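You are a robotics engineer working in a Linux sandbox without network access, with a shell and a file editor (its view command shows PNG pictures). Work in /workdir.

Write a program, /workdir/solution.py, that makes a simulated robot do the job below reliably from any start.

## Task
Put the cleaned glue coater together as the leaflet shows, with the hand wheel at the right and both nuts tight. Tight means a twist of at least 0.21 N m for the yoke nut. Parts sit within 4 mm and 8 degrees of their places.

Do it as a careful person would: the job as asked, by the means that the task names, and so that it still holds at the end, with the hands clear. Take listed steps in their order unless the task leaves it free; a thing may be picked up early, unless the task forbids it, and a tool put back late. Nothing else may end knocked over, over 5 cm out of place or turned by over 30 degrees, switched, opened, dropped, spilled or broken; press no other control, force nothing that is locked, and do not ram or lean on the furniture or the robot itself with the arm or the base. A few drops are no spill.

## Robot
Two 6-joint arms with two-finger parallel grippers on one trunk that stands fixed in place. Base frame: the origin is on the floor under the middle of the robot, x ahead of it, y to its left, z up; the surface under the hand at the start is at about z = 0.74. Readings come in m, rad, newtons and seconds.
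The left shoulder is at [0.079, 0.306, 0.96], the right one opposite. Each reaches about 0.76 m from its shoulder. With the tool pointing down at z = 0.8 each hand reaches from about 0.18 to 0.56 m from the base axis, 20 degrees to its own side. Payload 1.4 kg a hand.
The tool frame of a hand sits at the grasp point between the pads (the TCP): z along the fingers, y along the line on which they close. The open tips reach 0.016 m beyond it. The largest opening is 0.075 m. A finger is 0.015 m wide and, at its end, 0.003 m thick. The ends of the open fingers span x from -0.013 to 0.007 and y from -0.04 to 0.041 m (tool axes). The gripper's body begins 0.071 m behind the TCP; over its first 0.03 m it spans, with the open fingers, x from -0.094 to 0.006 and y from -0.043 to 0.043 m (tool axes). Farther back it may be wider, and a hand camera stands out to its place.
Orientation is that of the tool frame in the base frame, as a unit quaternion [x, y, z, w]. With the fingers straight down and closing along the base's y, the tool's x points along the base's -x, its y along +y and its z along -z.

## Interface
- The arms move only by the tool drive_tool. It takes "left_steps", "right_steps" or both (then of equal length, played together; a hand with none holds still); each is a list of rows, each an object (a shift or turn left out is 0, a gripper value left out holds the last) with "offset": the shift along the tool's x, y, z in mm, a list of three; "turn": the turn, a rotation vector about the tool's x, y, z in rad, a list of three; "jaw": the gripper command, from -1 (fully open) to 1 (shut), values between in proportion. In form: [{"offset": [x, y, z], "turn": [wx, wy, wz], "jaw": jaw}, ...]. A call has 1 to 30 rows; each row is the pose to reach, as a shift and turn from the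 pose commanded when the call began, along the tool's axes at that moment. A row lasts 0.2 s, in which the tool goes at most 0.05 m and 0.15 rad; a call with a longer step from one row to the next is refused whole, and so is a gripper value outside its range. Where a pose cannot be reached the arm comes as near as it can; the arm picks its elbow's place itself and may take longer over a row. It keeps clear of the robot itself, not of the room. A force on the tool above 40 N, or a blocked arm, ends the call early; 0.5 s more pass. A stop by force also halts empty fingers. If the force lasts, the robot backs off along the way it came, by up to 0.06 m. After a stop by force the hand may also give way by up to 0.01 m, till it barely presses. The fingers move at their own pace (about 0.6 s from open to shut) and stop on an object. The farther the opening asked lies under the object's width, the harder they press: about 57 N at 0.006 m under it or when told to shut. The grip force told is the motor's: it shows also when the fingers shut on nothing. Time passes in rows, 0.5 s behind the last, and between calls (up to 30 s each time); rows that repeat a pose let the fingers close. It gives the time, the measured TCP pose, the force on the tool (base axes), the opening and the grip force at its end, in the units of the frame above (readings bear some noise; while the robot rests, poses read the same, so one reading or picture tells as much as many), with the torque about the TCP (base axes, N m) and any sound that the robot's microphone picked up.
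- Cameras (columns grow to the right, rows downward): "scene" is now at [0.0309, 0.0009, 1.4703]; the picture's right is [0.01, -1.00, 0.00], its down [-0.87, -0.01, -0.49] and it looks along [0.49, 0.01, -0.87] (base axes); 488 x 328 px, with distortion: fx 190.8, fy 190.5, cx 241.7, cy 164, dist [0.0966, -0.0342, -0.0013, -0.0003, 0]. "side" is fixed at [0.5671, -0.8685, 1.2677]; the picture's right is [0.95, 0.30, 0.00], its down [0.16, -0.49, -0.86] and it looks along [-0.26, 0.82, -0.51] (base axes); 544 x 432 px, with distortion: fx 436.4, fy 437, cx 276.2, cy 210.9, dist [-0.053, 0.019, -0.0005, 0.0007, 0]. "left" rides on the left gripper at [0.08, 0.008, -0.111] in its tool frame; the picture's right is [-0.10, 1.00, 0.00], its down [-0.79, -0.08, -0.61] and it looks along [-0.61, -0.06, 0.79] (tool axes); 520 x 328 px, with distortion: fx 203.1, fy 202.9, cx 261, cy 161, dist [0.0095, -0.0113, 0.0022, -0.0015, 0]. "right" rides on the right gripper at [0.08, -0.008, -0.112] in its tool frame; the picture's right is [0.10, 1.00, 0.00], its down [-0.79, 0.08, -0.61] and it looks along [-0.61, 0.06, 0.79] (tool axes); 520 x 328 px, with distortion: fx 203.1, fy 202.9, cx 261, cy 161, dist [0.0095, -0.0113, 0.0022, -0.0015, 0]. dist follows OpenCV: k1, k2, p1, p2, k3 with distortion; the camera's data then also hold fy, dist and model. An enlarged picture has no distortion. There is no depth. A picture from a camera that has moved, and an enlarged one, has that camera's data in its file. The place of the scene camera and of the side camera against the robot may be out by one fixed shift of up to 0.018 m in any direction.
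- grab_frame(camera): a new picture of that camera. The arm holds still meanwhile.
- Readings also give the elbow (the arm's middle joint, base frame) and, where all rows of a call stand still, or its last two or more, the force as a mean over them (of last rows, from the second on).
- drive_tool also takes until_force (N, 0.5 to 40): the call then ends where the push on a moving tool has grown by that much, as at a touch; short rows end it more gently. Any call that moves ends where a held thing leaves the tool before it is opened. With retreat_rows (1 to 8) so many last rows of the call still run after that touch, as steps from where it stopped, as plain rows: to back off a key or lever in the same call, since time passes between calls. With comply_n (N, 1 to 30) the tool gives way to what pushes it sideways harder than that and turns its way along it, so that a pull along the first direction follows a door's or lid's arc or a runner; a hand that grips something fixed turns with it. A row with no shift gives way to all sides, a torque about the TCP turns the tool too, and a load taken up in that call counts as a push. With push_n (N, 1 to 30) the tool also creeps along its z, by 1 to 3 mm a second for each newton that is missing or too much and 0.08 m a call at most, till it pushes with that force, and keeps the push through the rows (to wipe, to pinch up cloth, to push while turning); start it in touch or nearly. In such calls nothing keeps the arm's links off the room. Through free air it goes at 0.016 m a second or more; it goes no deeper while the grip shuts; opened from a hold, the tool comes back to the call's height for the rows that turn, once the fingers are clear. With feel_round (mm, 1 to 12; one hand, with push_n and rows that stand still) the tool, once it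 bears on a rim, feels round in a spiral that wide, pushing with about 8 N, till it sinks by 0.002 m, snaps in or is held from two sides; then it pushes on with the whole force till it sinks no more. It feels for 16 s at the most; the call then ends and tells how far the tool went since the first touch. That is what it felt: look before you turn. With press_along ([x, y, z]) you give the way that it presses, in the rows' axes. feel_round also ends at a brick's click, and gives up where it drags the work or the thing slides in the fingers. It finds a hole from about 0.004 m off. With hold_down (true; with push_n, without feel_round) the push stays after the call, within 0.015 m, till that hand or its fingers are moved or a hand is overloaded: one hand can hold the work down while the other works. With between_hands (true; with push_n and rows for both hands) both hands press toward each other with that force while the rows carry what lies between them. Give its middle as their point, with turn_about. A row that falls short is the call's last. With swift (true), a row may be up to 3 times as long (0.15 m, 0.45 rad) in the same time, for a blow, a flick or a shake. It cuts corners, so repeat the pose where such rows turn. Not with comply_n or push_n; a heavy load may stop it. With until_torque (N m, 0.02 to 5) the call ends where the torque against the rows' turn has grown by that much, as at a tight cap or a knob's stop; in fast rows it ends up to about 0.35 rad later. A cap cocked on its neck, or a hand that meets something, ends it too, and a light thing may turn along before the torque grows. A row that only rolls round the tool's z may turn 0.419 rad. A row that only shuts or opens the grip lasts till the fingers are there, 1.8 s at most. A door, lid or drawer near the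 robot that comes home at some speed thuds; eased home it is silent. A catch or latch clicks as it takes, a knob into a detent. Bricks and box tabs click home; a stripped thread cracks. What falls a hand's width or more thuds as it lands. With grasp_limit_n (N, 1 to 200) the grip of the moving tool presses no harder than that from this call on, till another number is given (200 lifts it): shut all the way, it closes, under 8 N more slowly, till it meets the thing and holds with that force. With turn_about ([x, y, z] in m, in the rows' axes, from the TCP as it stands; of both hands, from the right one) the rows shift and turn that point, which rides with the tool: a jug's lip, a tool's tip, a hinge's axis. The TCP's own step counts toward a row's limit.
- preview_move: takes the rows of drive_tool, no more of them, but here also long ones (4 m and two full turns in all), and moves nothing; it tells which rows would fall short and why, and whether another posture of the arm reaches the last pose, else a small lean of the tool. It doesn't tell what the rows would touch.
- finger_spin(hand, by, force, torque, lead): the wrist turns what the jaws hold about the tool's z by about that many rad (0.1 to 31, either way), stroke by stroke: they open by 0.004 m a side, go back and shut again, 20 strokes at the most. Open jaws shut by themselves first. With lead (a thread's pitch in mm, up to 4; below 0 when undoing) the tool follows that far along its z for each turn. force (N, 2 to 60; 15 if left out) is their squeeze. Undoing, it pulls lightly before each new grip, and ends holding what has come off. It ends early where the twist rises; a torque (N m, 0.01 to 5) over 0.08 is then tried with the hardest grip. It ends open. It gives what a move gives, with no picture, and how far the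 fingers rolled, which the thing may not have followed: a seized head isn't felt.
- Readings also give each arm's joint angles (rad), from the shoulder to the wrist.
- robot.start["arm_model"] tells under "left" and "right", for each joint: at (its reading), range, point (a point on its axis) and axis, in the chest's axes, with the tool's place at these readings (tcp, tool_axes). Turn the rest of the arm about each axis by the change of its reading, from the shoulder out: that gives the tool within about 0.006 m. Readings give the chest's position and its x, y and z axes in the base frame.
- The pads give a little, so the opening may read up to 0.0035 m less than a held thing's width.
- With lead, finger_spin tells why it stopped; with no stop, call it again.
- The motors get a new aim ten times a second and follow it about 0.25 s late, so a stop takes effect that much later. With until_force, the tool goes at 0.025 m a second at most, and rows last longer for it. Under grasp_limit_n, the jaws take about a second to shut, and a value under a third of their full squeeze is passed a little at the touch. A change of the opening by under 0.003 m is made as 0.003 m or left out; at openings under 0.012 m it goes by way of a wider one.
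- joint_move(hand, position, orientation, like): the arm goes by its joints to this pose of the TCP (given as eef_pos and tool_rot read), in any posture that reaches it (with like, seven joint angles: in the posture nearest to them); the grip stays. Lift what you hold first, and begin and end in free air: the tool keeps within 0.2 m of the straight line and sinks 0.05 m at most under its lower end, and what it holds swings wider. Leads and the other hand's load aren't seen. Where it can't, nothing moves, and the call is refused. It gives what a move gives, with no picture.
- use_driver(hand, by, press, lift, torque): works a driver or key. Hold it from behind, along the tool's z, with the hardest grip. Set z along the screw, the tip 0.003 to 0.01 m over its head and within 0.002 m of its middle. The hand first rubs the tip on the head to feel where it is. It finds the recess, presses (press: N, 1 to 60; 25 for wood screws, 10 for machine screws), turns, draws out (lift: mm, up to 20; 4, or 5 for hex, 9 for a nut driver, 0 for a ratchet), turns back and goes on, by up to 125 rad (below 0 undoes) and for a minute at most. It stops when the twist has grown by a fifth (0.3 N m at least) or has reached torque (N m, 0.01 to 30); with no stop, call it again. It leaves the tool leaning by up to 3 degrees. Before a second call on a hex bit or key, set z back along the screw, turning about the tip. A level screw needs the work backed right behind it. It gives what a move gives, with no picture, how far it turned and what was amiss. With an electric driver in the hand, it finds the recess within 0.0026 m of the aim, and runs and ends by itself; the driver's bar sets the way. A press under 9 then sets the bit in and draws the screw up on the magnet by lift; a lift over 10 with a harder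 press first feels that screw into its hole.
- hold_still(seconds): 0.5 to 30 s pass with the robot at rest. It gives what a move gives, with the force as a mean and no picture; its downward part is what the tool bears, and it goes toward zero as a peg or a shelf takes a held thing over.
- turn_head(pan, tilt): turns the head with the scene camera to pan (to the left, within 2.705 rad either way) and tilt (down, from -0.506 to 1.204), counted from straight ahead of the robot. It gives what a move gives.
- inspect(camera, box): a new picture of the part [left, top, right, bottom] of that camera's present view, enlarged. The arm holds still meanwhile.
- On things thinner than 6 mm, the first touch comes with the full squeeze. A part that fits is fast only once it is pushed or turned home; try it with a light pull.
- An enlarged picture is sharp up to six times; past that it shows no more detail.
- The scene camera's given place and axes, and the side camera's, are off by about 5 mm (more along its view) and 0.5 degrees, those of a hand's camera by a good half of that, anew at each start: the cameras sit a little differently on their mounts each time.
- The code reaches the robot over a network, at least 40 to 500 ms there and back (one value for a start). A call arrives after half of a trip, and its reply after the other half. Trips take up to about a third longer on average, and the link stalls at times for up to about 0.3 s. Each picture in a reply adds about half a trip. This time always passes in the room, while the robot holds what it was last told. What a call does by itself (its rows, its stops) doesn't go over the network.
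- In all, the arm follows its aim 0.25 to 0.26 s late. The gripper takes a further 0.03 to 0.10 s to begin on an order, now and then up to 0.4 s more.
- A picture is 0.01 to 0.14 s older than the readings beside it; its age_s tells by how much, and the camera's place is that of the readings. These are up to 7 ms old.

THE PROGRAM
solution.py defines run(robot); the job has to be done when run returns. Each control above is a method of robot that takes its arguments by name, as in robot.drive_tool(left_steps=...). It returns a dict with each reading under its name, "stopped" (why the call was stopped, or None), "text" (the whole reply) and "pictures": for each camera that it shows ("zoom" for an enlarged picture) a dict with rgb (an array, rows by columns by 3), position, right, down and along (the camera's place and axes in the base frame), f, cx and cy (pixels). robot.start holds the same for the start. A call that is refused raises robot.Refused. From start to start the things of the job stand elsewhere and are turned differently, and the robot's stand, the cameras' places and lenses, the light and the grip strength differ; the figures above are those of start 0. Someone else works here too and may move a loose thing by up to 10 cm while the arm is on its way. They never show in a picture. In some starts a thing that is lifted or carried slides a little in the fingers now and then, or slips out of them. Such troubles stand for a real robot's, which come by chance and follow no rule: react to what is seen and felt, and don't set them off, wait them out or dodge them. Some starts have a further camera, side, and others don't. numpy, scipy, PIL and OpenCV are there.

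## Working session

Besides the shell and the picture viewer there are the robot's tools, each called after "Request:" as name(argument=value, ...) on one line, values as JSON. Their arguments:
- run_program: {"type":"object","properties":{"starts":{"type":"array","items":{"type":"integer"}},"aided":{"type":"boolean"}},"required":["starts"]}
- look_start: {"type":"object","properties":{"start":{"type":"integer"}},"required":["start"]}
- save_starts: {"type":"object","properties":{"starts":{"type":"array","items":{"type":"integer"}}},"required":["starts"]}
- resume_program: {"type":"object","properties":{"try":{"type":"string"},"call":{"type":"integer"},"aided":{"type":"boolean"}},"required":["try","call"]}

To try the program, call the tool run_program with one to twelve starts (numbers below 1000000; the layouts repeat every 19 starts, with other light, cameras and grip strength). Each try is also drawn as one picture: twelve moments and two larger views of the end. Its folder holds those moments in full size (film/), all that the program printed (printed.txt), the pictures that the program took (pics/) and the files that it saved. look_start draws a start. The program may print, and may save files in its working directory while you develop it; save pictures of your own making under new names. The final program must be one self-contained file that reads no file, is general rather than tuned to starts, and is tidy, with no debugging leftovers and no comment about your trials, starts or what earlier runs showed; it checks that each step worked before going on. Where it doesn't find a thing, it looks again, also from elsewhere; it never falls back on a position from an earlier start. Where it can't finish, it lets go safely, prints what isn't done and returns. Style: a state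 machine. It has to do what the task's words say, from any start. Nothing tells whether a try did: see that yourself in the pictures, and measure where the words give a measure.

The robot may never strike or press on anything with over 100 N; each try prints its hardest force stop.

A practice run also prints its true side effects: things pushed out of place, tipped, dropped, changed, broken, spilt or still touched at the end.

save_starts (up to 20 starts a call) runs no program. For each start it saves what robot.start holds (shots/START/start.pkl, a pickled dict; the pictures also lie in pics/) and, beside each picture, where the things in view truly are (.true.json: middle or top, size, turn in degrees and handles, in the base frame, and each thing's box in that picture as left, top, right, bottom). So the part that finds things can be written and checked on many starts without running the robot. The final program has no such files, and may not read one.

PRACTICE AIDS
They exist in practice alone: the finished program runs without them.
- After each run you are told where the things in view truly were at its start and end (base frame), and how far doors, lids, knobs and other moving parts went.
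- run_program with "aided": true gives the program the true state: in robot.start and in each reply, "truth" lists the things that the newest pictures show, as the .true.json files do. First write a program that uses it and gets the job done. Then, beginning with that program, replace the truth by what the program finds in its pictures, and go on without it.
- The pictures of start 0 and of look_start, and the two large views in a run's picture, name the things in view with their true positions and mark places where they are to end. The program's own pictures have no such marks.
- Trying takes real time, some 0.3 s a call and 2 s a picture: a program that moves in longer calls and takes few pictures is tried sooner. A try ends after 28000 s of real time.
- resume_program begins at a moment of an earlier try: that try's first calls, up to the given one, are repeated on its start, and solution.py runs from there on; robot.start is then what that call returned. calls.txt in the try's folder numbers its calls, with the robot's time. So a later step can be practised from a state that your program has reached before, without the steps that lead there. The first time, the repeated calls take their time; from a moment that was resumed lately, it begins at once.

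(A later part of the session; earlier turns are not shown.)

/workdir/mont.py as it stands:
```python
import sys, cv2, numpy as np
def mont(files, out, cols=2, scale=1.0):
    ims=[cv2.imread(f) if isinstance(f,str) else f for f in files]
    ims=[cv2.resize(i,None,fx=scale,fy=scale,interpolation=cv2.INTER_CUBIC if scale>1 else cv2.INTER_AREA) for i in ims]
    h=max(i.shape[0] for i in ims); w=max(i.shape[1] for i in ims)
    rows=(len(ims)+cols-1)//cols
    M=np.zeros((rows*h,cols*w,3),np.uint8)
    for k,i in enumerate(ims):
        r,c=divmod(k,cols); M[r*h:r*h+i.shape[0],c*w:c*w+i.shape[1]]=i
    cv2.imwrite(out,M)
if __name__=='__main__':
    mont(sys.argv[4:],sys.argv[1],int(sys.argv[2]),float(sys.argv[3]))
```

View /workdir/v/a.png

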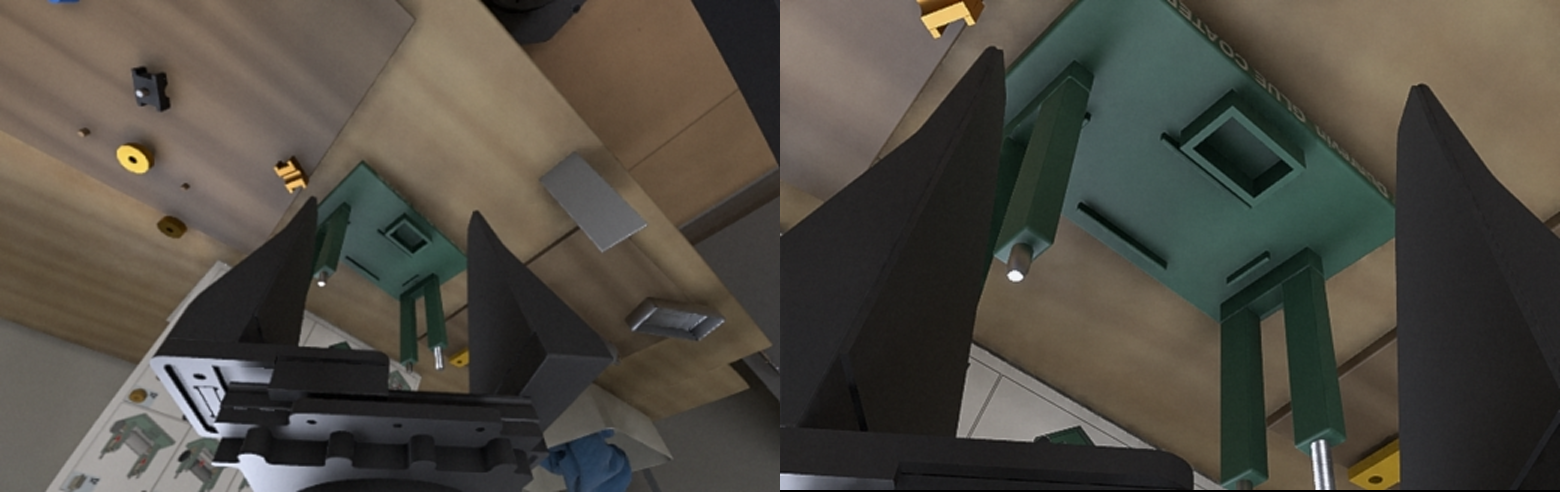

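View /workdir/v/b.png

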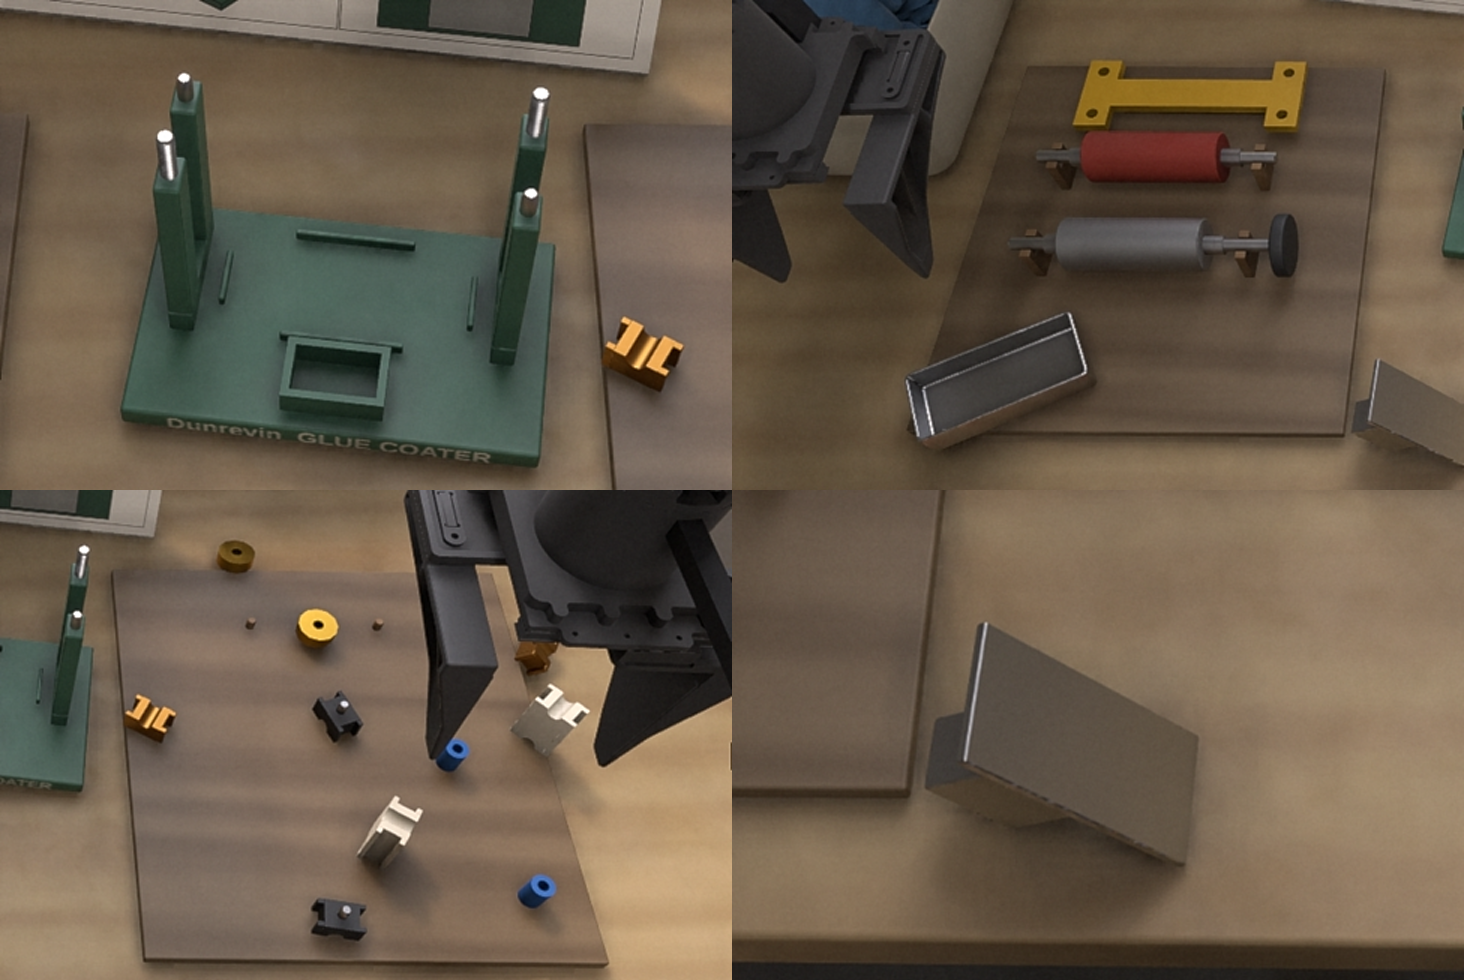

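View /workdir/v/c.png

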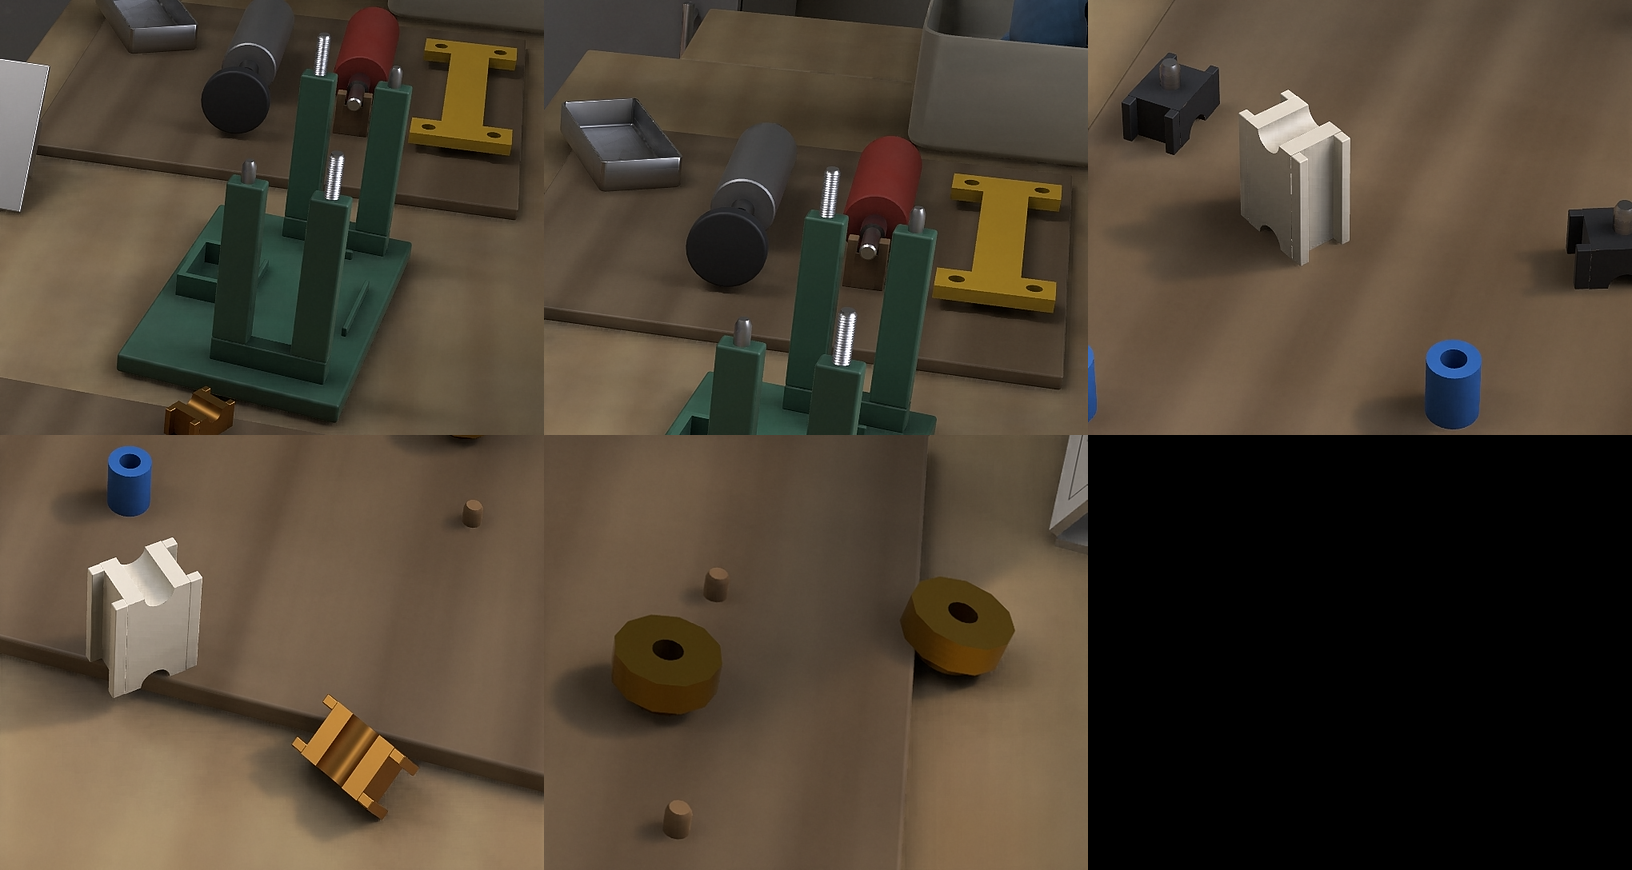

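```bash
cd /workdir; ls -la runs/005_start0/ | tail -8; ls runs/005_start0/pics | wc -l; ls runs/005_start0/pics | grep png | tr '\n' ' ' | cut -c1-1500; rm v/*.png; cat > lg.py <<'EOF'
import pickle,sys,cv2
from mont import mont
def load(run):
    import glob
    return pickle.load(open(glob.glob(f'/workdir/runs/{run:03d}_*/log.pkl')[0],'rb'))
def pic(L,i): return list(L[i][2]['pictures'].values())[0]
def bgr(p): return cv2.cvtColor(p['rgb'],cv2.COLOR_RGB2BGR)
if __name__=='__main__':
    L=load(int(sys.argv[1])); ims=[]
    for i in sys.argv[5:]:
        im=bgr(pic(L,int(i))); cv2.putText(im,i,(3,14),0,0.5,(0,255,255),1); ims.append(im)
    mont(ims,sys.argv[2],int(sys.argv[3]),float(sys.argv[4]))
EOF
python3 lg.py 5 v/a.png 3 1.1 42 47 52 58 65 71 77 83 89 95 37 10; python3 lg.py 5 v/b.png 3 1.1 101 107 113 119 125 131 137 143 149 ;  python3 lg.py 5 v/c.png 4 0.85 161 167 173 26 179 185 191 197 203 209 215 221 227 233 321 327; ls v
```

```text
drwxr-xr-x 6 agent agent     4096 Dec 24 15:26 ..
-rw-r--r-- 1 agent agent     7247 Jan  1  1970 calls.txt
drwxr-xr-x 2 agent agent     4096 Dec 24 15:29 film
-rw-r--r-- 1 agent agent  1323717 Jan  1  1970 film.png
-rw-r--r-- 1 agent agent 76271249 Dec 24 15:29 log.pkl
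drwxr-xr-x 2 agent agent    12288 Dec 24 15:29 pics
-rw-r--r-- 1 agent agent     2687 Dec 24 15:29 printed.txt
-rw-r--r-- 1 agent agent     5207 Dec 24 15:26 solution.py
282
000_left.png 000_right.png 000_scene.png 000_side.png 003_scene.png 004_side.png 005_zoom.png 006_zoom.png 007_zoom.png 008_zoom.png 009_zoom.png 010_zoom.png 011_zoom.png 012_zoom.png 013_zoom.png 014_zoom.png 015_zoom.png 016_zoom.png 017_zoom.png 018_zoom.png 019_zoom.png 020_zoom.png 021_zoom.png 022_zoom.png 023_zoom.png 024_zoom.png 025_zoom.png 026_zoom.png 027_zoom.png 028_zoom.png 029_zoom.png 030_zoom.png 031_zoom.png 032_zoom.png 033_zoom.png 034_zoom.png 035_zoom.png 036_zoom.png 037_zoom.png 042_right.png 043_zoom.png 048_right.png 049_zoom.png 053_right.png 054_zoom.png 060_left.png 061_zoom.png 069_left.png 070_zoom.png 076_left.png 077_zoom.png 083_left.png 084_zoom.png 090_left.png 091_zoom.png 097_left.png 098_zoom.png 104_left.png 105_zoom.png 110_left.png 111_zoom.png 117_left.png 118_zoom.png 124_left.png 125_zoom.png 131_left.png 132_zoom.png 138_left.png 139_zoom.png 145_left.png 146_zoom.png 151_left.png 153_zoom.png 158_left.png 159_zoom.png 165_left.png 166_zoom.png 172_left.png 173_zoom.png 179_right.png 180_zoom.png 186_right.png 187_zoom.png 192_right.png 193_zoom.png 199_right.png 200_zoom.png 206_right.png 207_zoom.png 212_right.png 213_zoom.png 219_right.png 220_zoom.png 226_right.png 227_zoom.png 232_right.png 233_zoom.png 239_right.png 240_zoom.png 246_right.png 247_zoom.png 252_right.png 253_zoom.png 259_right.png 260_zoom.png 265_right.png 266_zoom.png 272_right.png 273_zoom.png 277_right.png 278_zoom.png 284_right.png 285_zoom.png 290_righ
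a.png
b.png
c.png
```

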